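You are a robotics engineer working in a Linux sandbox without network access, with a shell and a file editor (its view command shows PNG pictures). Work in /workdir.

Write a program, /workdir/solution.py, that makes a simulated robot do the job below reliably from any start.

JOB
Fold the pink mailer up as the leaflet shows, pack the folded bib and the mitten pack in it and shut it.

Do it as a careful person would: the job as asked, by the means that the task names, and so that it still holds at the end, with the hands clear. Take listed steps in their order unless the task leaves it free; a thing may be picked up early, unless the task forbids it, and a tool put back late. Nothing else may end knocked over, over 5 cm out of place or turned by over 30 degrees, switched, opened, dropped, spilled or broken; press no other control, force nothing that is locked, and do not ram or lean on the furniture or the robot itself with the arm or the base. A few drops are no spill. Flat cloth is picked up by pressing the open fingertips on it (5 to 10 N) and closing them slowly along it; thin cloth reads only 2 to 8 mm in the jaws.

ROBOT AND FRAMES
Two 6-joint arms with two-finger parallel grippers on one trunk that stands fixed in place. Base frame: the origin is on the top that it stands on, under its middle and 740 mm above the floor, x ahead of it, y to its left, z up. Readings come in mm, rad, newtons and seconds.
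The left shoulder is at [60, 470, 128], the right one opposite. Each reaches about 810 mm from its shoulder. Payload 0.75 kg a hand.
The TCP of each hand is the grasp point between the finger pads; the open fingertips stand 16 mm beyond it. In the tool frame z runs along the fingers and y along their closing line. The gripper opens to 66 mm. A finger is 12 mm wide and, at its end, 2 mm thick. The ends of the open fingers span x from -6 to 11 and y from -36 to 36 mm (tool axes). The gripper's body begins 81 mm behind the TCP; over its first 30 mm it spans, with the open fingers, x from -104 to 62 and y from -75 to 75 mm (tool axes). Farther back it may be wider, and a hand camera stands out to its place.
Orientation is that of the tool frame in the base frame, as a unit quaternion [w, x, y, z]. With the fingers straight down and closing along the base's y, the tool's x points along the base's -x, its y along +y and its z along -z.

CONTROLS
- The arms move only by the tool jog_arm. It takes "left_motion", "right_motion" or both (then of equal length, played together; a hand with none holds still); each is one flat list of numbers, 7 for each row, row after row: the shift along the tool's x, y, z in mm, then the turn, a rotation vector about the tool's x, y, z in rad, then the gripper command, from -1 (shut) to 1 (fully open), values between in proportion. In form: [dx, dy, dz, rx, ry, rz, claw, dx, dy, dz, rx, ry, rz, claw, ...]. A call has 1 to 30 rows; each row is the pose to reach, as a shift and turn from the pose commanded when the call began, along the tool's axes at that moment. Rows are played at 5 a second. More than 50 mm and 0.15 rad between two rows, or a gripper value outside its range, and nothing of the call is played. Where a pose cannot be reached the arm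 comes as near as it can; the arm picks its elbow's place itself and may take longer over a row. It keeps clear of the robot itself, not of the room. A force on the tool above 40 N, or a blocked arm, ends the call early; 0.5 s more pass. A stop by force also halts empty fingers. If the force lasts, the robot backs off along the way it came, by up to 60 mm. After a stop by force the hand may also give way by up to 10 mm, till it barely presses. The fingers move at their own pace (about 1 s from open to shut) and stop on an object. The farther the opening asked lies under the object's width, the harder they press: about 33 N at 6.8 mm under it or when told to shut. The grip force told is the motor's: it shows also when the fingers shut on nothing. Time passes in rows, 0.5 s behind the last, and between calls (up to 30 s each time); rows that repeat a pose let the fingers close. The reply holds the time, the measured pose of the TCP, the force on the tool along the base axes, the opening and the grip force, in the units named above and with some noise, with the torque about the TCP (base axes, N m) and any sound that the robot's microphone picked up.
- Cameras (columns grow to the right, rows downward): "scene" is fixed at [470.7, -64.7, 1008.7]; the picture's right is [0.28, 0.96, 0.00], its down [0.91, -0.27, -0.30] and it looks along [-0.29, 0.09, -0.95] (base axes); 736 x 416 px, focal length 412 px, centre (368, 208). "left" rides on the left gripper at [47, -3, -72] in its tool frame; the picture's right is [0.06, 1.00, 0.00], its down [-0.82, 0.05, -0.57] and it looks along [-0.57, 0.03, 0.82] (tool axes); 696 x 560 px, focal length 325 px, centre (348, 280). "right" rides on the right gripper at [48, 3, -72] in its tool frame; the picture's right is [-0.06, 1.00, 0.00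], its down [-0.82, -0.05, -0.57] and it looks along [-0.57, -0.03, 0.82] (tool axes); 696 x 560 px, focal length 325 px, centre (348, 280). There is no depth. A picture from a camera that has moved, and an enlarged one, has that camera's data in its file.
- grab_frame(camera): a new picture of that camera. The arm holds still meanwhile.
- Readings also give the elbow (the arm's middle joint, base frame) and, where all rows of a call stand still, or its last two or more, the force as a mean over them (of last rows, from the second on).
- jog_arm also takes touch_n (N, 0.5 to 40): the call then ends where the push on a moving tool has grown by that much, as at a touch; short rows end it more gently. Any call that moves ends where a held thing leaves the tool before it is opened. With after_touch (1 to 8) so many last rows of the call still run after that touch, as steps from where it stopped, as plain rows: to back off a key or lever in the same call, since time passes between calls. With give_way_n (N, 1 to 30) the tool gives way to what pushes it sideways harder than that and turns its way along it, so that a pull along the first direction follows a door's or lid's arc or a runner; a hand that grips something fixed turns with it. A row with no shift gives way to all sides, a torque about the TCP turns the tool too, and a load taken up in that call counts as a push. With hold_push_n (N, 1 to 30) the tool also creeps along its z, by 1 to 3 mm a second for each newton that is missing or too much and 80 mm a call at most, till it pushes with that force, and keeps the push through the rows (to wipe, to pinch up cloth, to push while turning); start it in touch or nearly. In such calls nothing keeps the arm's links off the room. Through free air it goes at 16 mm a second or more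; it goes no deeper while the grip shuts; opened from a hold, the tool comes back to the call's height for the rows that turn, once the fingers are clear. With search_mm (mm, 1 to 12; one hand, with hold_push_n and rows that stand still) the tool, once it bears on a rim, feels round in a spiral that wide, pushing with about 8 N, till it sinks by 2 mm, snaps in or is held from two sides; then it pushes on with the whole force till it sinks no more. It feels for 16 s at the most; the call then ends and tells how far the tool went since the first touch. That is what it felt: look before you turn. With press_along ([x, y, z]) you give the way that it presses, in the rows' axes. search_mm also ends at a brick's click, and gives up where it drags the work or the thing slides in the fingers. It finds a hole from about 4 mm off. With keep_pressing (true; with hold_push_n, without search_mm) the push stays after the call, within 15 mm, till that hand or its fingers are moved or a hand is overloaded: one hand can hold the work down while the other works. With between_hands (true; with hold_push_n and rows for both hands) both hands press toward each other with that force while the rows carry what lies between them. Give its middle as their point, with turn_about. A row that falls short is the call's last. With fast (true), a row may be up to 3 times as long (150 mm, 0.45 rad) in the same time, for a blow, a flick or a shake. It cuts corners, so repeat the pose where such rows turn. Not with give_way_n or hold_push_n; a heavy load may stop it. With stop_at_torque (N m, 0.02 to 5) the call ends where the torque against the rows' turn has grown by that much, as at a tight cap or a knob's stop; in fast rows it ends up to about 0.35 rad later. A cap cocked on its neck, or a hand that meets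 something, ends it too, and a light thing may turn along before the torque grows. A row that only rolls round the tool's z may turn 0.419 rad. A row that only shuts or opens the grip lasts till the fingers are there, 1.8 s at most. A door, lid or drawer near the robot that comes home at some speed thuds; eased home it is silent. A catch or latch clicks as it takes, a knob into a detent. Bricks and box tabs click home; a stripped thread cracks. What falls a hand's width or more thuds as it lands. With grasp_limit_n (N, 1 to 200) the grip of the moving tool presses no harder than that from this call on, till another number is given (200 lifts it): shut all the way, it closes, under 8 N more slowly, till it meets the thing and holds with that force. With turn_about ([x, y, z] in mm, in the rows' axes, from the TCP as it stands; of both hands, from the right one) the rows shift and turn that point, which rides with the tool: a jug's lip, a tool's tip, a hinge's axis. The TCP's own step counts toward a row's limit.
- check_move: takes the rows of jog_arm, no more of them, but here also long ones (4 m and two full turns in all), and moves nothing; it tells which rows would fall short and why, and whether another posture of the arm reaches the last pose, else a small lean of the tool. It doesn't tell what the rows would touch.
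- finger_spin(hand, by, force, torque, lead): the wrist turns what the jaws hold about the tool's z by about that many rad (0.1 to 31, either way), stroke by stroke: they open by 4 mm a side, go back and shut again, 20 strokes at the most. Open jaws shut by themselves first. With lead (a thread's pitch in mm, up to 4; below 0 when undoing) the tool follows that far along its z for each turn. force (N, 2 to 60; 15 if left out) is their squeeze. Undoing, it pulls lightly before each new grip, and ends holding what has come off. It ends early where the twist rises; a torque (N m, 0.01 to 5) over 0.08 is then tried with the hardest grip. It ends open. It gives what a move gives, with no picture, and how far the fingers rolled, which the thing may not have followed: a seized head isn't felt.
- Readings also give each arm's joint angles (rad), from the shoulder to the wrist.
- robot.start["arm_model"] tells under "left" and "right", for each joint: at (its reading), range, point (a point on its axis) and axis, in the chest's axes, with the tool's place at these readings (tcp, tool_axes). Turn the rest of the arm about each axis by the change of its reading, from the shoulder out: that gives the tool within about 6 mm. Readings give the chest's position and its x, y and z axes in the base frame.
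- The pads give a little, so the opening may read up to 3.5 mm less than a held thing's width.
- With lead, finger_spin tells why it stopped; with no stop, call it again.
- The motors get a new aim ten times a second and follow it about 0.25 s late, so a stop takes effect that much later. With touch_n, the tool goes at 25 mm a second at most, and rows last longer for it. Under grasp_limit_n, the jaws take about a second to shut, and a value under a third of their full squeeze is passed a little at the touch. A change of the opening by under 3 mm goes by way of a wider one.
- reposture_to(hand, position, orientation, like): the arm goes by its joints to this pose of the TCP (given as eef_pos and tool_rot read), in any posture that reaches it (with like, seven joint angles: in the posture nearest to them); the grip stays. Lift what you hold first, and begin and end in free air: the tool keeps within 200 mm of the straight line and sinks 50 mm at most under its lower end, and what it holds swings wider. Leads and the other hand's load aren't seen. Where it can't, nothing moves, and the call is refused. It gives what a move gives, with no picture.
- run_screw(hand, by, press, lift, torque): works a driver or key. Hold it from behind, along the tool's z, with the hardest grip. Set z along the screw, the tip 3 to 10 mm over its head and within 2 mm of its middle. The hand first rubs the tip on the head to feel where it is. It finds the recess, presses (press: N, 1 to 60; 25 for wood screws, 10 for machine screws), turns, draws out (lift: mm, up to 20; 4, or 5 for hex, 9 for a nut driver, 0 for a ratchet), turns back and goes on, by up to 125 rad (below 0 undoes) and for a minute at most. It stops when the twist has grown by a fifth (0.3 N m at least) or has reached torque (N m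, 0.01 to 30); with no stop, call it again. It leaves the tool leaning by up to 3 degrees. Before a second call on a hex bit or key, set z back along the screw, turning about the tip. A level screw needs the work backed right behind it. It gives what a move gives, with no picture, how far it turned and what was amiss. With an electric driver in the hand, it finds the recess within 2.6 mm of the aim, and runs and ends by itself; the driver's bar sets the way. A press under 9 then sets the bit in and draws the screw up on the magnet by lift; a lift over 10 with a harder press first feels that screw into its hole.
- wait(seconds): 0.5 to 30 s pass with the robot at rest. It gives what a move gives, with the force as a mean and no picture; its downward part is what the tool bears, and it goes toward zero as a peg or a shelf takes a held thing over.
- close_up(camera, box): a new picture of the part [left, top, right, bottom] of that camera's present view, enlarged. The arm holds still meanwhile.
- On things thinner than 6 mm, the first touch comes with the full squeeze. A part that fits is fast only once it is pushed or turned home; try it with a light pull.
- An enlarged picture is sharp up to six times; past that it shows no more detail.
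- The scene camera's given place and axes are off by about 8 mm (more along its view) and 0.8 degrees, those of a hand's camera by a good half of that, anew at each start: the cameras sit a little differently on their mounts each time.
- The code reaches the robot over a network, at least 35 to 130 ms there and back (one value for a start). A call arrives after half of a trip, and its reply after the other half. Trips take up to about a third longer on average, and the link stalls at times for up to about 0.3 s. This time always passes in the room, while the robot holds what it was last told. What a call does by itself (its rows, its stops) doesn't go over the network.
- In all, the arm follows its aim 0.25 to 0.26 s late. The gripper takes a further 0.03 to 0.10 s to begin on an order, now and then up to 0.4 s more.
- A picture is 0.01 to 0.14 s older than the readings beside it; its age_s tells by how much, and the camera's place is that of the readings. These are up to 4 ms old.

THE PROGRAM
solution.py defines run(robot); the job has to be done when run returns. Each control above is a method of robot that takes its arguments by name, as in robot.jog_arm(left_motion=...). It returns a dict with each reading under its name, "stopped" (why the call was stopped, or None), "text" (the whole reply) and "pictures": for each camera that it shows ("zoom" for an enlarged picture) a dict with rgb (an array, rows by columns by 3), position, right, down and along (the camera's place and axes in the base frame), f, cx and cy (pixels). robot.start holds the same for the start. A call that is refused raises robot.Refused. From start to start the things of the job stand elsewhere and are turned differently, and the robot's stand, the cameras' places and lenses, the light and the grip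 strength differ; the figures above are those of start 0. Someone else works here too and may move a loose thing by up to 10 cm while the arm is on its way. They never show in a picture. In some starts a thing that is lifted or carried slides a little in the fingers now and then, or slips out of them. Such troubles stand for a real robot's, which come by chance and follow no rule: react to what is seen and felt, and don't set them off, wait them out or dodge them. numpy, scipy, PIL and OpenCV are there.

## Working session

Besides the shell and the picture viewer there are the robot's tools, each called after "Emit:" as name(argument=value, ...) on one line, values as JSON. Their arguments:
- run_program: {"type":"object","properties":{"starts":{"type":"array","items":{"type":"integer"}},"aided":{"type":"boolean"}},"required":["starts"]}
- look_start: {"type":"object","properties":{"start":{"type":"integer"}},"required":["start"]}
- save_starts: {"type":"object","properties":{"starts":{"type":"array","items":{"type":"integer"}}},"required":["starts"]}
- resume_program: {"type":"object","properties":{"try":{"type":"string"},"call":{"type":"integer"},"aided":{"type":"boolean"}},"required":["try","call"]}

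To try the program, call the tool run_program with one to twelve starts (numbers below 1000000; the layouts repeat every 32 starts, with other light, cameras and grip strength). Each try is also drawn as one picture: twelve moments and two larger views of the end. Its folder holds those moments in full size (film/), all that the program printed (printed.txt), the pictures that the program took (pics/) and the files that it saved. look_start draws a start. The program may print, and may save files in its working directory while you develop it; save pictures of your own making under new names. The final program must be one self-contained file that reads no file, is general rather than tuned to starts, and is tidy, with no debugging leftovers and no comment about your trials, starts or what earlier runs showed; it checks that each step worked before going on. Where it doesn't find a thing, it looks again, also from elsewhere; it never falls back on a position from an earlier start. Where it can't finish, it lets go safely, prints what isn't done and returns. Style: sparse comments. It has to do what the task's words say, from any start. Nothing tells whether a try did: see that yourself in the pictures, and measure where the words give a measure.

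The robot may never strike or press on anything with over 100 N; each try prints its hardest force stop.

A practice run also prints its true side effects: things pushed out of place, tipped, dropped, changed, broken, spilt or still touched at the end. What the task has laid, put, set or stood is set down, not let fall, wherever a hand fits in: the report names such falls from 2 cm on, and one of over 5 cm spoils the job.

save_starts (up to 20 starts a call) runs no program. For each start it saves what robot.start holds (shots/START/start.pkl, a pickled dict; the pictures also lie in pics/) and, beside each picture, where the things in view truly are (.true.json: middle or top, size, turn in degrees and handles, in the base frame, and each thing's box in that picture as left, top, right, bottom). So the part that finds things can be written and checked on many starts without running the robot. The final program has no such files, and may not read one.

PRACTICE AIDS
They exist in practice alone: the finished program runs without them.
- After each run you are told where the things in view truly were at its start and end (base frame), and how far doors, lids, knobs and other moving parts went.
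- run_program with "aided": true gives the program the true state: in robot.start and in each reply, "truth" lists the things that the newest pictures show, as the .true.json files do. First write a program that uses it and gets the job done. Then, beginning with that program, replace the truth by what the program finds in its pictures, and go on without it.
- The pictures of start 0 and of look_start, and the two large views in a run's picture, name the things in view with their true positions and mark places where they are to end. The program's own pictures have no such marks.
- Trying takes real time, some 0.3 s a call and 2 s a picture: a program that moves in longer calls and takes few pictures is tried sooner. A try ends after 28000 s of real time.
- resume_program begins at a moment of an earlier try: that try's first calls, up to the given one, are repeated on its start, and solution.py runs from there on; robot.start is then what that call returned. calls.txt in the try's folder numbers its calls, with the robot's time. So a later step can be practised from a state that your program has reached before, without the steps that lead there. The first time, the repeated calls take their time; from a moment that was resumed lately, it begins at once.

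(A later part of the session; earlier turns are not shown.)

```bash
cd /workdir; ls; wc -l src/*.py dev/*.py; ls runs | tail -15
```

```text
__pycache__
dev
pics
runs
shots
solution.py
src
start0
   106 src/a_geom.py
   287 src/b_arm.py
   159 src/c_vision.py
    88 src/d_calib.py
   238 src/e_card.py
   141 src/e_look.py
   283 src/f_fold.py
   200 src/g_pack.py
   225 src/h_job.py
   210 dev/b_arm_old.py
    18 dev/c1.py
    34 dev/c2.py
    28 dev/c3.py
    12 dev/c4.py
   119 dev/dbg.py
    64 dev/dry.py
    26 dev/dry2.py
    26 dev/dry3.py
    15 dev/e1.py
    33 dev/e10.py
    29 dev/e11.py
    35 dev/e12.py
    53 dev/e13.py
    46 dev/e14.py
    23 dev/e15.py
    19 dev/e16.py
    19 dev/e17.py
    15 dev/e18.py
    17 dev/e19.py
    22 dev/e2.py
     9 dev/e20.py
     9 dev/e21.py
     9 dev/e22.py
    11 dev/e23.py
    11 dev/e24.py
    18 dev/e25.py
    21 dev/e26.py
    22 dev/e27.py
    12 dev/e28.py
    11 dev/e29.py
    30 dev/e3.py
    10 dev/e30.py
     5 dev/e31.py
    17 dev/e4.py
    20 dev/e5.py
    26 dev/e6.py
    24 dev/e7.py
    27 dev/e8.py
    24 dev/e9.py
     6 dev/ed.py
   108 dev/f_fold_old.py
   265 dev/f_fold_v2.py
     2 dev/full.py
    11 dev/g1.py
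    18 dev/g2.py
    16 dev/g3.py
    24 dev/g4.py
    29 dev/g5.py
    75 dev/geo.py
    16 dev/items1.py
    15 dev/items2.py
    15 dev/k1.py
    14 dev/k2.py
    23 dev/k3.py
    20 dev/k4.py
    11 dev/k5.py
    13 dev/k6.py
   104 dev/lib.py
     9 dev/lib2.py
     7 dev/lib3.py
    14 dev/lk.py
     6 dev/load.py
    13 dev/mont.py
    17 dev/o2.py
    25 dev/o3.py
    13 dev/o4.py
    18 dev/o5.py
    26 dev/ortho.py
    19 dev/p1.py
    16 dev/r1.py
    15 dev/v1.py
    29 dev/v2.py
    12 dev/v3.py
    66 dev/vis.py
     4 dev/x1.py
  4000 total
056_start2
056_start20
056_start27
056_start3
056_start6
056_start9
057_start11
057_start12
057_start14
057_start15
057_start16
057_start17
057_start4
057_start5
057_start7
```

```bash
cd /workdir; cat src/h_job.py; cat src/g_pack.py
```

```text
# ---------------------------------------------------------------- the job

class Job:
    """What is known of the room: the mailer's pose and crease angles, and where the packs are."""

    def __init__(self, robot):
        self.robot, self.rig = robot, Rig(robot)
        self.base, self.angles = np.eye(4), defaultdict(float)
        self.packs, self.packed, self.cleared, self.tries = {}, {}, set(), defaultdict(int)
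        self.scene, self.scene_fix, self.surveyed = robot.start["pictures"]["scene"], np.eye(4), False

    def view(self, camera, box=None):
        """A new picture and the true pose of its camera."""
        picture = self.rig.picture(camera, box)
        if camera == "scene":
            return picture, self.scene_fix @ camera_pose(picture)
        arm = self.rig[camera]
        return picture, arm.correction(arm.q) @ camera_pose(picture) @ arm.mount

    def close_view(self, margin=30):
        P = apply(inv(self.scene_fix @ camera_pose(self.scene)), card_points(self))
        uv, border = pixels(self.scene, P), margin * self.scene["f"] / P[:, 2].mean()
        return self.view("scene", np.clip([uv.min(0) - border, uv.max(0) + border], 0, self.scene["rgb"].shape[1::-1]).ravel())


def survey(job):
    """Find the blank, and use it to calibrate the arms and the cameras."""
    job.rig.swing({hand: parked(job.rig[hand]) for hand in HANDS})
    job.base, _ = find_blank(*job.view("scene"))
    picture, camera = job.close_view()
    before = fit_blank(picture, inv(camera) @ job.base)[0]
    job.base = calibrate(job.rig, job.base)
    after, _, share = fit_blank(job.close_view()[0], before); note(job.rig, "scene", None, [share * 10, *apart(before, after)])
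    if share < 0.4 or np.greater(apart(before, after), (4, 0.02)).any():
        raise Failed("the blank was not seen well")
    job.scene_fix, job.surveyed = job.base @ inv(after) @ inv(camera_pose(picture)), True


def clear_table(job):
    for name in PACKS:
        if name not in job.packs:
            search(job, name)
    for name in PACKS:
        if name not in job.cleared:
            set_aside(job, name)
            job.cleared.add(name)


def first_corner(job):
    """The front ear that lies well back from the table's edge, and in its hand's reach."""
    yaw = yaw_of(job.base)
    for hand in HANDS[::1 if yaw + np.clip(job.base[1, 3] / 4, -10, 10) > 0 else -1]:
        c, stand = Corner(job, hand), flat(205, 0, -10 * SIDE[hand])
        first, *then = ear_way(c, stand)
        with suppress(Failed):
            job.rig[hand].posture(first, then)
            return c, stand
    raise Failed("no front ear is in reach")


def fold_front(job):
    c, stand = first_corner(job)
    if job.angles["front"] < STANDING:
        c.hold(leaning(90, 15, -90), 78, -30, 20)
        if look(job) > 6:
            raise Failed("the mailer has moved")
        pry(c, 78, 135, 50, 38)
        job.angles[c.hand + " front ear"] = 18
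        look(job)
        pinch_ear(c, stand)
        c.let_go()
        park(job, c.other)
    else:
        pinch_standing_ear(c, stand)
    roll_wall(c, stand)


def fold_back(job):
    hand = HANDS[int(yaw_of(job.base) > 0)]
    front, c, stand = Corner(job, hand), Corner(job, hand, -1), flat(222, 48 * SIDE[hand], -46 * SIDE[hand])
    front.clamp(stand, CLAMP @ flat(0, 0, 180))
    look(job)
    if job.angles["back"] < STANDING:
        seat = front.seat
        pinch_ear(c, stand, [front.step(crease_x(-280, 6) @ seat), front.step(seat), front.step(seat, CLAMP_PUSH)])
    else:
        pinch_standing_ear(c, stand)
    front.unclamp()
    park(job, c.other)
    roll_wall(c, stand)


def open_ears(job, hand):
    return [end for end, name in ENDS.items() if job.angles[f"{hand} {name} ear"] < 75]


def fold_ears(job):
    hand = next(hand for hand in HANDS[::1 if yaw_of(job.base) > 0 else -1] if open_ears(job, hand))
    c, folded = Corner(job, hand), []
    c.clamp(flat(215, 0, -6 * SIDE[hand]))
    for end in open_ears(job, hand):
        look(job, *folded)
        fold_ear(Corner(job, hand, end))
        folded.append(f"{hand} {ENDS[end]} ear")
    c.unclamp()


def side_stands(job, hand):
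    outer, top, inner = (job.angles[name] for name in PARTS[hand + " side"][0])
    return outer > 78 and top + inner > 150


def fold_side(job, hand):
    c = Corner(job, hand)
    c.clamp(flat(215, 0, -6 * SIDE[hand]))
    look(job)
    if job.angles[hand + " outer"] < 25 and job.angles[hand + " top"] < 30:
        raise_side(c)
        look(job, hand + " side")
        if job.angles[hand + " outer"] < 20:
            raise Failed("the side wall stayed down")
    first = not side_stands(job, c.other)
    roll_side(c, first, 7 if job.tries[f"lock the {hand} side"] % 2 == 0 else VARIANT["lean"][not first])
    seat_side(c)
    c.unclamp()
    if not first:
        park(job, hand)
        seat_side(Corner(job, c.other))


def pack_up(job, name):
    if name not in job.packs:
        check_packed(job, name, "scene")
    if name not in job.packed:
        put_in(job, name)


def fold_lid_parts(job, hand):
    front, c = Corner(job, hand), Corner(job, hand, -1)
    front.clamp(flat(230, -20 * SIDE[hand], -6 * SIDE[hand]), MID_CLAMP)
    look(job)
    if job.angles["flap"] < 42:
        crease_flap(c)
        look(job, "flap")
    if job.angles[hand + " wing"] < 80:
        fold_wing(c)
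    front.unclamp()


def shut(job):
    c = Corner(job, "right")
    attempt(job, "shut the lid", shut_lid, c)
    look(job, "lid")
    c.go(pose(leaning(-80, 55), (-30, 190, 150)), 66)
    look(job, "lid", hand=c.hand)


def withdraw(job):
    """Set down what is held, let go and draw the hands back from wherever they are."""
    rig, near = job.rig, cKDTree(things_points(job))
    for hand, arm in rig.arms.items():
        for _ in range(12):
            if arm.grip > -1 or arm.opening < 40 or arm.target[2, 3] < 9 or apart(arm.tip, arm.target)[0] > 5:
                break
            rig.move(50, **{hand: [pose(p=-min(10, arm.target[2, 3] - 7) * Z) @ arm.target]})
    for hand in sorted(HANDS, key=lambda hand: rig[hand].push.any()):
        arm = rig[hand]
        if arm.push.any() or near.query(hand_points(arm.tip, arm.opening))[0].min() < 8 or arm.grip == -1 and arm.opening > 1:
            rig.move(60, **{hand: [arm.tip]})
            rig.grip(hand, min(66, max(arm.opening + 12, 30)), grasp_limit_n=200)
            with suppress(Failed):
                rig.move(70, **{hand: [arm.target @ back(40), pose(p=10 * Z) @ arm.target @ back(55)]}); note(rig, "withdrawn", hand)


def attempt(job, name, action, *arguments):
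    try:
        action(*arguments)
    except (Failed, job.robot.Refused) as trouble:
        print(f"{name}: {trouble}")
        withdraw(job)
    park(job, *HANDS)


def steps(job):
    """In order: what is to be done, whether it is, how it is done, the parts to look at afterwards and the tries allowed."""
    a, ears = job.angles, [name for name in PARTS if name.endswith("ear")]
    sides = [hand + " side" for hand in HANDS]
    yield "find the mailer", job.surveyed, survey, [], 3
    yield "move the packs aside", len(job.cleared) == len(PACKS), clear_table, [], 6
    yield "raise the front wall", a["front"] > 70, fold_front, ["front"], 6
    yield "raise the back wall", a["back"] > 70, fold_back, ["back"], 5
    yield "fold in the ears", not any(open_ears(job, hand) for hand in HANDS), fold_ears, ears, 7
    for i, hand in enumerate(HANDS):
        yield f"lock the {hand} side", side_stands(job, hand), partial(fold_side, hand=hand), sides[:i + 1], 5
    for name in PACKS:
        yield f"pack the {name}", name in job.packed, partial(pack_up, name=name), [], 5
    for hand in HANDS:
        done = a["flap"] > 42 and a[hand + " wing"] > 80 or a["lid"] > 45
        yield f"crease the flap and the {hand} wing", done, partial(fold_lid_parts, hand=hand), ["flap", hand + " wing"], 4
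    yield "shut the lid", a["lid"] + a["back"] > 173 and a["flap"] > 78, shut, [], 5


def work(job):
    tries = job.tries
    while to_do := [step for step in steps(job) if not step[1]]:
        name, _, action, parts, allowed = to_do[0]
        tries[name] += 1; begun(job, name, tries[name])
        if tries[name] > allowed:
            return
        attempt(job, name, action, job)
        if job.surveyed and action is not shut:
            look(job, *parts)


def main(job):
    try:
        work(job)
    except (Failed, job.robot.Refused) as trouble:
        print(trouble)
        with suppress(Failed, job.robot.Refused):
            withdraw(job)
    undone = [name for name, done, *_ in steps(job) if not done]
    print("Not done: " + ", ".join(undone) if undone else "The mailer is packed and shut.")


# ---------------------------------------------------------------- the packs

def pack_colour(picture, camera, name):
    """Per pixel, about 1 for the pack's colour and 0 for wood; and where the view is free."""
    rgb = cv2.GaussianBlur(picture["rgb"].astype("f4"), (0, 0), 0.7) + 8
    a, b = np.log(rgb[..., 0] / rgb[..., 1]), np.log(rgb[..., 2] / rgb[..., 1])
    ground = on_plane(picture, camera, np.argwhere(np.ones_like(a))[:, ::-1], 0).reshape(rgb.shape)
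    wood = (abs(ground[..., 0] - 150) < 150) & (abs(ground[..., 1]) < 520) & (b < -0.12) & (a > 0.05)
    a0, b0, light = [np.median(v[wood]) for v in (a, b, rgb.max(2))] if wood.sum() > 500 else (0.24, -0.34, 120)
    colour = (a0 + b0 - a - b) / 0.75 if name == "bib" else (b - a) / 0.7 + 0.15 * (a0 - b0) / 0.7
    return np.clip(colour / (a0 - b0), 0, 1).astype("f4"), (rgb.max(2) > 0.5 * light) | (colour > 0.5 * (a0 - b0))


def find_pack(picture, camera, name, near=(160, 0), reach=600, floor=0):
    """Pose of a pack that lies flat, or None."""
    colour, free = pack_colour(picture, camera, name)
    length, width, height = PACKS[name] / 2
    offsets = np.arange(-reach - 70, reach + 70, 3.0)
    grid = np.dstack(np.meshgrid(near[0] + offsets, near[1] + offsets, floor + 1.6 * height, indexing="ij"))
    uv = pixels(picture, apply(inv(camera), grid))
    seen = (uv > 0).all(2) & (uv < colour.shape[::-1]).all(2) & (abs(grid[..., 0] - 160) < 360)
    plan = (sample((colour - 0.4) * free, uv) * seen).astype("f4")
    best = (-np.inf,)
    for yaw in range(0, 180, 6):
        u, v = abs(np.mgrid[-23:24, -23:24].transpose(1, 2, 0) * 3 @ rot(Z, yaw)[:2, :2]).transpose(2, 0, 1)
        ends, ring = (u > 17) & (u < length) & (v < width), (u < length + 12) & (v < width + 12)
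        template = (ends / ends.sum() - (ring & ~ends) / (ring & ~ends).sum()).astype("f4")
        _, value, _, (j, i) = cv2.minMaxLoc(cv2.matchTemplate(plan, template, cv2.TM_CCORR))
        best = max(best, (value, *grid[i + 23, j + 23, :2], yaw))

    def masked(x, margin=0):
        canvas = np.zeros(colour.shape, "u1")
        for end in (1, -1):
            block = [(u * end, v, floor + w) for u in (0.34 * length - margin, length + margin)
                     for v in (-width - margin, width + margin) for w in (0, 2 * height)]
            corners = pixels(picture, apply(inv(camera) @ flat(*x), block)) - 0.5
            cv2.fillConvexPoly(canvas, cv2.convexHull(np.round(corners * 8).astype("i4")), 1, shift=3)
        return (canvas > 0) & free

    if best[0] < 0.35 or not masked(best[1:], -4).any():
        return None
    level = np.median(colour[masked(best[1:], -4)])
    x, _ = climb(lambda x: (np.minimum(colour[masked(x)], level) - 0.55 * level).sum(), best[1:], np.diag((3, 3, 4)), 5)
    return pose(p=(0, 0, floor)) @ flat(*x)


def search(job, name):
    """Look for a pack on the table, moving the arms out of the way till it shows."""
    first = HANDS[int(job.packs[name][1, 3] < 0 if name in job.packs else name == "bib")]
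    job.packs.pop(name, None)
    for hand in (first, HANDS[first == "left"]):
        for x, y, roll in ((290, 400, 0), (330, 520, 180), (300, 330, 180), (220, 180, 0)):
            travel(job, hand, pose(DOWN @ rot(Z, roll * 0.85 * SIDE[hand]), (x, y * SIDE[hand], 230)), 66)
            for camera in ("scene", hand):
                pack = find_pack(*job.view(camera), name)
                if pack is not None:
                    job.packs[name] = pack
                    return
        park(job, hand)
    raise Failed(f"the {name} was not found")


def choose_grasp(rig, hand, pack, shifts):
    """Pose of the hand in the pack's axes, clear of the robot and as plain as that allows; or None."""
    outward, options = unit(np.r_[pack[:2, 3] - rig[hand].points[0][:2], 0]), []
    for shift in shifts:
        for lean in (0, 15, -15, 25, -25):
            for turn in (0, 180):
                grasp = pose(rot(Z, turn) @ rot(Y, lean) @ DOWN, (shift, 0, 6.5 + abs(lean) / 14))
                gap = min(fixture_gap(hand_points(pack @ grasp @ back(up), 66)) for up in (0, 80))
                if gap > 6:
                    options.append((min(gap, 14) - abs(lean) / 10 - abs(shift) / 7 - (pack @ grasp)[:3, 0] @ outward, grasp))
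    for _, grasp in sorted(options, key=lambda option: -option[0]):
        nearer = pose(p=-7 * outward) @ pack @ grasp
        if rig.allows(hand, nearer @ back(85), nearer @ back(40), nearer):
            return grasp


def draw_out(job, hand, name):
    """Slide a pack that lies too near the robot to be gripped, with the shut fingertips on its top."""
    arm, pack = job.rig[hand], job.packs[name]
    outward = unit(np.r_[pack[:2, 3] - arm.points[0][:2], 0])
    way = 60 * unit(outward + X)
    for x in sorted(range(-30, 31, 15), key=abs):
        for turn in (0, 40, -40):
            R = leaning(yaw_of(frame(Z, -outward)) + turn, 25)
            T = pose(R, apply(pack, (x, 0, PACKS[name][2])) + 6 * outward)
            above, end = pose(p=60 * Z) @ T, pose(p=way) @ T
            if fixture_gap(hand_points(T, 0)) > 3 and job.rig.allows(hand, above, pose(p=-4 * outward) @ T, end):
                travel(job, hand, above, 0, [T, end])
                job.rig.move(45, **{hand: [T, Step(T, -5 * Z), Step(end, -5 * Z), end, pose(p=50 * Z) @ end]})
                job.packs[name] = pose(p=way) @ pack; note(job.rig, "drawn", hand)
                return
    raise Failed(f"the {name} is out of reach")


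def fetch(job, name, shifts=(0,)):
    """Grip a pack, looking at it again on the way down; gives the hand and its pose in the pack's axes."""
    rig = job.rig
    for _ in range(9):
        if name not in job.packs:
            search(job, name)
        pack = job.packs[name]
        hand = HANDS[int(pack[1, 3] < 0)]
        park(job, HANDS[hand == "left"])
        grasp = choose_grasp(rig, hand, pack, shifts)
        if grasp is None:
            draw_out(job, hand, name)
            continue
        travel(job, hand, pack @ grasp @ back(80), 66, [pack @ grasp])
        for up in (30, 0):
            seen = find_pack(*job.view(hand), name, pack[:2, 3], 130, pack[2, 3])
            note(rig, "seen " + name, hand, np.zeros(1) if seen is None else np.r_[seen[:2, 3], yaw_of(seen)])
            if seen is None:
                del job.packs[name]
                break
            job.packs[name] = seen = seen @ flat(0, 0, 180 * (seen[:, 0] @ pack[:, 0] < 0))
            if np.greater(apart(seen, pack), (14, 0.25)).any():
                break
            rig.move(70, **{hand: [seen @ grasp @ back(up)]})
        else:
            rig.grip(hand, 0); note(rig, "gripped", hand)
            if holds(rig[hand], name):
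                del job.packs[name]
                return hand, grasp
            rig.grip(hand, 66)
        rig.move(90, **{hand: [pack @ grasp @ back(80)]})
    raise Failed(f"the {name} could not be gripped")


def holds(arm, name):
    return -5 < arm.opening - PACKS[name][1] < 3


def skim(arm, start, goal):
    """Poses of a hand just over the table, round its arm's foot."""
    foot = np.r_[arm.points[0][:2], 0]
    ends = [complex(*(T[:2, 3] - foot[:2])) for T in (start, goal)]
    rolls = [arm.solve(start)[0][5], arm.posture(goal)[5]]
    turn = np.angle(ends[1] / ends[0]) + rolls[1] - rolls[0]
    turn += np.angle(np.exp(1j * (np.angle(complex(*goal[:2, 1]) / complex(*start[:2, 1])) - turn)))
    way = []
    for t in np.linspace(0, 1, 13):
        radius = max(abs(ends[0]) * (1 - t) + abs(ends[1]) * t, 178 * (0 < t < 1))
        spot = radius * np.exp(1j * (np.angle(ends[0]) + t * np.angle(ends[1] / ends[0])))
        R = expm(Z * turn * t) @ blend(start, pose(expm(-Z * turn)) @ goal, t)[:3, :3]
        way.append(pose(R, foot + (spot.real, spot.imag, start[2, 3] * (1 - t) + goal[2, 3] * t + 10)))
    return way


def carry(job, name, hand, speed, way):
    if not job.rig.move(speed, **{hand: way}) or not holds(job.rig[hand], name):
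        raise Failed(f"the {name} slipped or met something")


def set_aside(job, name):
    """Put a pack where the folding leaves it alone."""
    hand, grasp = fetch(job, name, (0, 25, -25))
    arm = job.rig[hand]
    spot = flat(230, 452 * arm.side, 0) @ flat(0, 0, 180 * (grasp[0, 0] > 0))
    carry(job, name, hand, 90, skim(arm, arm.target, spot @ grasp) + [spot @ grasp]); note(job.rig, "aside", hand)
    job.rig.grip(hand, 66)
    job.rig.move(90, **{hand: [spot @ grasp @ back(70)]})
    job.packs[name] = spot


def in_tray(job, name, pack):
    length, width, _ = PACKS[name] / 2
    return (abs(apply(inv(job.base) @ pack, [(u, v, 0) for u in (length, -length) for v in (width, -width)])) < (50, 75, 99)).all()


def put_in(job, name):
    """Lay a pack into the tray, on what is there; the hand leans forward to keep off the open lid."""
    hand, grasp = fetch(job, name)
    arm, side = job.rig[hand], SIDE[hand]
    turn, floor = flat(0, 0, 90 * side * np.sign(grasp[0, 0])), 2.4 + sum(PACKS[other][2] for other in job.packed)
    spot = np.mean([(-10, 0), *job.packed.values()], axis=0)

    def at(x, y, z, lean=9):
        return job.base @ pose(rot(Y, lean), (x, y, z)) @ turn @ grasp

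    low, now = at(*spot, floor + 6), (inv(job.base) @ arm.target)[:3, 3]
    if abs(now[1]) > 150:
        carry(job, name, hand, 110, skim(arm, arm.target, at(25, 175 * side, 0, 0)))
    over = at(15, 165 * side, 78) if abs(now[1]) > 150 else pose(p=(84 - now[2]) * Z) @ arm.target
    carry(job, name, hand, 90, [over, at(8, spot[1], 78)])
    carry(job, name, hand, 60, [low])
    job.rig.grip(hand, PACKS[name][1] + 6); note(job.rig, "laid", hand)
    job.rig.move(60, **{hand: [low @ back(25)]})
    job.rig.move(90, **{hand: [Step(at(22, 0, 100), grip=1)]})
    check_packed(job, name, hand)


def check_packed(job, name, camera):
    floor = 2.4 + sum(PACKS[other][2] for other in job.packed)
    pack = find_pack(*job.view(camera), name, job.base[:2, 3], 50, floor); note(job.rig, "in tray", None, [0] if pack is None else np.r_[(inv(job.base) @ pack)[:2, 3], yaw_of(inv(job.base) @ pack)])
    if pack is not None and in_tray(job, name, pack):
        job.packed[name] = (inv(job.base) @ pack)[:2, 3]
```

```bash
cd /workdir; cat src/a_geom.py src/b_arm.py
```

```text
import re
from collections import defaultdict
from contextlib import suppress
from functools import partial

import cv2
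import numpy as np
from scipy.optimize import least_squares
from scipy.spatial import cKDTree
from scipy.spatial.transform import Rotation

X, Y, Z = np.eye(3)
HANDS = ("left", "right")
SIDE = {"left": 1, "right": -1}


class Failed(Exception):
    pass


class Blocked(Failed):
    pass


def vec(*v):
    return np.array(v, float)


def unit(v):
    v = np.asarray(v, float)
    return v / np.linalg.norm(v)


def expm(w):
    return cv2.Rodrigues(np.asarray(w, float).reshape(3, 1))[0]


def logm(R):
    w = 0.5 * vec(R[2, 1] - R[1, 2], R[0, 2] - R[2, 0], R[1, 0] - R[0, 1])
    s, c = np.linalg.norm(w), (np.trace(R) - 1) / 2
    if c < -0.9:
        return Rotation.from_matrix(R).as_rotvec()
    return w * (np.arctan2(s, c) / s) if s > 1e-9 else w


def rot(axis, degrees):
    return expm(unit(axis) * np.radians(degrees))


def sind(a):
    return np.sin(np.radians(a))


def cosd(a):
    return np.cos(np.radians(a))


def pose(R=np.eye(3), p=(0, 0, 0)):
    T = np.eye(4)
    T[:3, :3], T[:3, 3] = R, p
    return T


def inv(T):
    return pose(T[:3, :3].T, -T[:3, :3].T @ T[:3, 3])


def apply(T, P):
    return np.asarray(P, float) @ T[:3, :3].T + T[:3, 3]


def twist(x):
    """Pose from a shift (mm) and a turn (degrees)."""
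    return pose(expm(np.radians(x[3:6])), x[:3])


def flat(x, y, yaw):
    return pose(rot(Z, yaw), (x, y, 0))


def back(distance):
    return pose(p=(0, 0, -distance))


def yaw_of(T):
    return np.degrees(np.arctan2(T[1, 0], T[0, 0]))


def frame(z, x):
    z, x = unit(z), np.asarray(x, float)
    x = unit(x - z * (x @ z))
    return np.c_[x, np.cross(z, x), z]


def orthonormal(M):
    u, _, v = np.linalg.svd(M)
    return u @ v


def blend(A, B, t):
    R = A[:3, :3] @ expm(t * logm(A[:3, :3].T @ B[:3, :3]))
    return pose(R, A[:3, 3] + t * (B[:3, 3] - A[:3, 3]))


def apart(A, B):
    return np.linalg.norm(A[:3, 3] - B[:3, 3]), np.linalg.norm(logm(A[:3, :3].T @ B[:3, :3]))


# ---------------------------------------------------------------- arms

TIP = vec(2.5, 0, 17.0)  # middle of the fingertips in the tool frame
TURNING = [0, 1, 3, 4, 5, 6]
STIFFNESS = vec(80, 265, 227, 25, 40, 10.4) * 1000  # N mm / rad
LAG = np.radians([(0, 0.34), (0.1, 0.058), (0.105, 0.064), (0.55, 0.09), (0.5, 0.09), (0, 0.28)])
NO_PUSH = np.zeros(3)


class Arm:
    """Kinematics of one arm, with its calibration and its lag behind the command."""

    def __init__(self, hand, start):
        model, chest = start["arm_model"][hand], np.array(start["chest position"])
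        self.hand, self.side = hand, SIDE[hand]
        self.zero = np.array(model["at"])[TURNING]
        self.limits = np.array(model["range"])[TURNING]
        self.points = np.array(model["point"])[TURNING] + chest
        self.axes = np.array([unit(model["axis"][i]) for i in TURNING])
        self.home = pose(orthonormal(np.array(model["tool_axes"]).T), model["tcp"] + chest)
        self.set_errors(np.zeros(17))
        self.lag = LAG.copy()
        self.lags, self.grip = [], 1.0
        self.read(start)
        self.rebase()

    def rebase(self):
        """Estimate the command that holds the arm where it has stopped."""
        self.aim, self.heading, self.anchored = self.q, np.zeros(6), False
        self.command = self.row(self.q, NO_PUSH, self.grip)

    def set_errors(self, x):
        """Foot pose (6), joint offsets (5) and camera mount (6)."""
        foot = pose(p=self.points[0])
        self.errors = x
        self.foot = foot @ twist(x[:6]) @ inv(foot)
        self.offsets = np.radians(np.r_[0, x[6:11]])
        self.mount = twist(x[11:17])

    def chain(self, q):
        R, t, points, axes = np.eye(3), np.zeros(3), [], []
        for point, axis, angle in zip(self.points, self.axes, q - self.zero):
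            points.append(R @ point + t)
            axes.append(R @ axis)
            R = R @ expm(axis * angle)
            t = points[-1] - R @ point
        return pose(R, t) @ self.home, np.array(points), np.array(axes)

    def nominal(self, q):
        return self.chain(q)[0]

    def inverse(self, T, q):
        weight = vec(1, 1, 1, 200, 200, 200)
        for _ in range(50):
            now, points, axes = self.chain(q)
            e = np.r_[T[:3, 3] - now[:3, 3], logm(T[:3, :3] @ now[:3, :3].T)] * weight
            if np.linalg.norm(e) < 0.03:
                break
            J = np.c_[np.cross(axes, now[:3, 3] - points), axes].T * weight[:, None]
            d = np.linalg.solve(J.T @ J + 30 * np.eye(6), J.T @ e)
            q = np.clip(q + d * min(1, 0.3 / abs(d).max()), *self.limits.T)
        return q, np.linalg.norm(e)

    def tip_at(self, q):
        return self.foot @ self.nominal(q + self.offsets) @ pose(p=TIP)

    def solve(self, T, q=None):
        """Joint readings that put the fingertips truly at T, and the miss."""
        seed = (self.aim if q is None else q) + self.offsets
        q, miss = self.inverse(inv(self.foot) @ T @ pose(p=-TIP), seed)
        return q - self.offsets, miss

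    def posture(self, T, then=()):
        """Joint readings for T from which the further poses can be followed, with the forearm rolled least."""
        def roomy(q, miss):
            return miss < 1 and np.minimum(q - self.limits[:, 0], self.limits[:, 1] - q).min() > 0.08

        def leads_on(q):
            for A, B in zip((T, *then), then):
                for t in (0.25, 0.5, 0.75, 1):
                    q, miss = self.solve(blend(A, B, t), q)
                    if not roomy(q, miss):
                        return False
            return True

        found = [self.solve(T, np.r_[self.zero[:3], turn, bend, roll])
                 for turn in (0, 2, -2) for bend in (1.2, -0.9) for roll in (0, 2, -2)]
        for q in sorted((q for q, miss in found if roomy(q, miss)), key=lambda q: abs(q[3]) + (q[4] * self.aim[4] < 0) / 2):
            if leads_on(q):
                return q
        raise Failed(f"the {self.hand} hand cannot reach {np.round(T[:3, 3])}")

    def correction(self, q):
        return self.foot @ self.nominal(q + self.offsets) @ inv(self.nominal(q))

    @property
    def tip(self):
        return self.tip_at(self.q)

    @property
    def target(self):
        return self.tip_at(self.aim)

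    def read(self, reply):
        w, x, y, z = reply[self.hand + "_tool_rot"]
        self.reading = pose(Rotation.from_quat([x, y, z, w]).as_matrix(), reply[self.hand + "_eef_pos"])
        self.q = self.inverse(self.reading, np.array(reply[self.hand + "_joint angles"])[TURNING])[0]
        self.opening = reply[self.hand + "_grip_width"]
        self.force = np.array(reply[self.hand + "_wrist_force"])

    def gravity(self, q):
        T, points, axes = self.chain(q)
        masses = [(1, (points[1] + points[2]) / 2, 1.4), (2, (points[2] + points[4]) / 2, 1.0),
                  (3, points[4], 0.45), (5, T[:3, 3] - 115 * T[:3, 2], 1.0)]
        torque = np.zeros(6)
        for last, centre, mass in masses:
            lever = (centre - points[:last + 1]) * mass * 9.81e-3
            torque[:last + 1] += axes[:last + 1, 1] * lever[:, 0] - axes[:last + 1, 0] * lever[:, 1]
        return torque

    def drag(self, q):
        """What each joint's lag is made of: the weight on it, and friction that grows with that weight."""
        torque = self.gravity(q)
        return np.c_[torque, -self.heading * (1 + abs(torque) * (0, 1, 1, 0, 0, 0))]

    def learn_lag(self):
        """Fit sag and friction to the lags seen after moves through free air."""
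        self.lags.append((self.drag(self.q), abs(self.heading) > 0.99, self.q - self.inverse(self.command, self.q)[0]))
        drag, moved, lag = map(np.array, zip(*self.lags[-40:]))
        for j, trust in enumerate((1.5, 6, 6, 3, 2, 2)):
            A, b = np.r_[drag[moved[:, j], j], np.eye(2) * trust], np.r_[lag[moved[:, j], j], LAG[j] * trust]
            self.lag[j] = np.linalg.lstsq(A, b, rcond=None)[0]

    def jacobian(self, q):
        T, points, axes = self.chain(q)
        return self.foot[:3, :3] @ np.cross(axes, apply(T, TIP) - points).T

    def row(self, q, push, grip):
        """Take q as the next aim and give the commanded pose that leads there and pushes so."""
        self.heading = np.clip(self.heading + (q - self.aim) / np.radians(0.05), -1, 1)
        self.aim, self.push, self.grip = q, push, grip
        lead = push @ self.jacobian(q) / STIFFNESS - (self.drag(q) * self.lag).sum(1)
        return self.nominal(np.clip(q + lead, *self.limits.T))


def grip_for(opening):
    return min(1.0, opening / 33 - 1)


class Step:
    """A fingertip pose to reach, the push to give there and the grip command."""

    def __init__(self, T, push=NO_PUSH, grip=None):
        self.T, self.push, self.grip = T, np.asarray(push, float), grip


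class Rig:
    """Moves both hands along true fingertip poses."""

    def __init__(self, robot):
        self.robot = robot
        self.arms = {hand: Arm(hand, robot.start) for hand in HANDS}
        self.reply, self.clicks = robot.start, 0

    def __getitem__(self, hand):
        return self.arms[hand]

    def take(self, reply):
        self.reply = reply
        self.clicks += reply["text"].count("click")
        for arm in self.arms.values():
            arm.read(reply)

    def picture(self, camera, box=None):
        if box is None:
            return self.robot.grab_frame(camera=camera)["pictures"][camera]
        return self.robot.close_up(camera=camera, box=[int(v) for v in box])["pictures"]["zoom"]

    def anchor(self, hand, q=None):
        """Go by the joints to a posture; this also makes the command known, from which rows count."""
        arm = self[hand]
        q = arm.aim if q is None else q
        before, T = (arm.aim, arm.heading), arm.row(q, NO_PUSH, arm.grip)
        x, y, z, w = Rotation.from_matrix(T[:3, :3]).as_quat().tolist()
        try:
            self.take(self.robot.reposture_to(hand=hand, position=T[:3, 3].tolist(), orientation=[w, x, y, z],
                                              like=np.insert(q, 2, 0).tolist()))
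        except self.robot.Refused:
            arm.aim, arm.heading = before
            raise
        if self.reply["stopped"]:
            arm.rebase()
            raise Blocked("an arm was stopped on its way")
        arm.command, arm.anchored = T, True

    def play(self, tracks, hold=1, **options):
        """Run lists of (joints, push, grip); tells whether they ran to their end."""
        count = max(map(len, tracks.values())) + hold
        for first in range(0, count, 30):
            motions, last = {}, {}
            for hand, track in tracks.items():
                arm, rows = self[hand], []
                for i in range(first, min(count, first + 30)):
                    last[hand] = arm.row(*track[min(i, len(track) - 1)])
                    step = inv(arm.command) @ last[hand]
                    rows += [*step[:3, 3], *logm(step[:3, :3]), arm.grip]
                motions[hand + "_motion"] = [float(v) for v in rows]
            self.take(self.robot.jog_arm(**motions, **options))
            for hand in tracks:
                self[hand].command = last[hand]
            if self.reply["stopped"] or "out of reach" in self.reply["text"]:
                rest = {hand: [(arm.aim, arm.push, arm.grip)] for hand, arm in self.arms.items()}
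                for arm in self.arms.values():
                    arm.rebase()
                slip = re.search(r"row (\d+).*left the tool", self.reply["stopped"] or "")
                if slip:
                    row = max(first + int(slip[1]) - 2, 0)
                    rest.update({hand: track[min(row, len(track) - 1):] for hand, track in tracks.items()})
                    if all(np.less(apart(self[hand].tip, self[hand].tip_at(rest[hand][0][0])), (25, 0.1)).all() for hand in tracks):
                        return self.play(rest, hold, **options)
                return False
        return True

    def move(self, speed=100, hold=1, options={}, **paths):
        """Straight lines through the given steps or poses, at speed mm/s."""
        tracks = {hand: [] for hand in paths}
        now = {hand: (self[hand].target, self[hand].aim, self[hand].push, self[hand].grip) for hand in paths}
        turn = min(0.1, 0.03 + speed / 1000)
        for i in range(max(map(len, paths.values()))):
            goals = {hand: path[min(i, len(path) - 1)] for hand, path in paths.items()}
            goals = {hand: goal if isinstance(goal, Step) else Step(goal) for hand, goal in goals.items()}
            count = 1
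            for hand, goal in goals.items():
                shift, angle = apart(now[hand][0], goal.T)
                rise = np.linalg.norm(goal.push - now[hand][2])
                count = max(count, int(max(shift / (speed / 5), angle / turn, rise / 1.5) + 0.99))
            for hand, goal in goals.items():
                T, q, push, grip = now[hand]
                grip = grip if goal.grip is None else goal.grip
                for t in np.arange(1, count + 1) / count:
                    q, miss = self[hand].solve(blend(T, goal.T, t), q)
                    if miss > 3:
                        raise Failed(f"the {hand} hand cannot reach {np.round(goal.T[:3, 3])}")
                    tracks[hand].append((q, push + (goal.push - push) * t, grip))
                now[hand] = goal.T, q, goal.push, grip
        return self.play(tracks, hold, **options)

    def allows(self, hand, first, *then):
        """Asks whether the arm keeps clear of the robot on the way to a pose and through the further ones."""
        arm, rows = self[hand], []
        try:
            goal = arm.posture(first, then)
        except Failed:
            return False
        for q in [arm.aim + (goal - arm.aim) * t for t in np.linspace(0.1, 1, 10)] + [arm.solve(T, goal)[0] for T in then]:
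            step = inv(arm.command) @ arm.nominal(q)
            rows += [*step[:3, 3], *logm(step[:3, :3]), 1]
        return "short" not in self.robot.check_move(**{hand + "_motion": [float(v) for v in rows]})["text"]

    def grip(self, hand, opening, **options):
        arm = self[hand]
        self.play({hand: [(arm.aim, arm.push, grip_for(opening))]}, hold=2 + int(abs(arm.opening - opening) / 14), **options)
        return arm.opening

    def swing(self, goals, grips={}):
        """Through free air, by the joints."""
        count = 1
        for hand, q in goals.items():
            arm = self[hand]
            if q[4] * arm.aim[4] < 0.05:
                self.anchor(hand, q + (arm.aim - q) * min(1, 0.02 / (abs(arm.aim - q).max() + 1e-6)))
            way = [arm.nominal(arm.aim + (q - arm.aim) * t) for t in np.linspace(0, 1, 9)]
            for A, B in zip(way, way[1:]):
                d, a = apart(A, B)
                count = max(count, int(8 * max(d / 36, a / 0.115)) + 1)
        shares = np.r_[np.arange(1, count) / count, 1 - 0.3 / count, 1]
        if not self.play({hand: [(self[hand].aim + (q - self[hand].aim) * t, NO_PUSH, grips.get(hand, self[hand].grip))
                                 for t in shares] for hand, q in goals.items()}, hold=2):
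            raise Blocked("an arm was stopped on its way")
        for hand in goals:
            if self[hand].anchored:
                self[hand].learn_lag()
            else:
                with suppress(self.robot.Refused):
                    self.anchor(hand)
```

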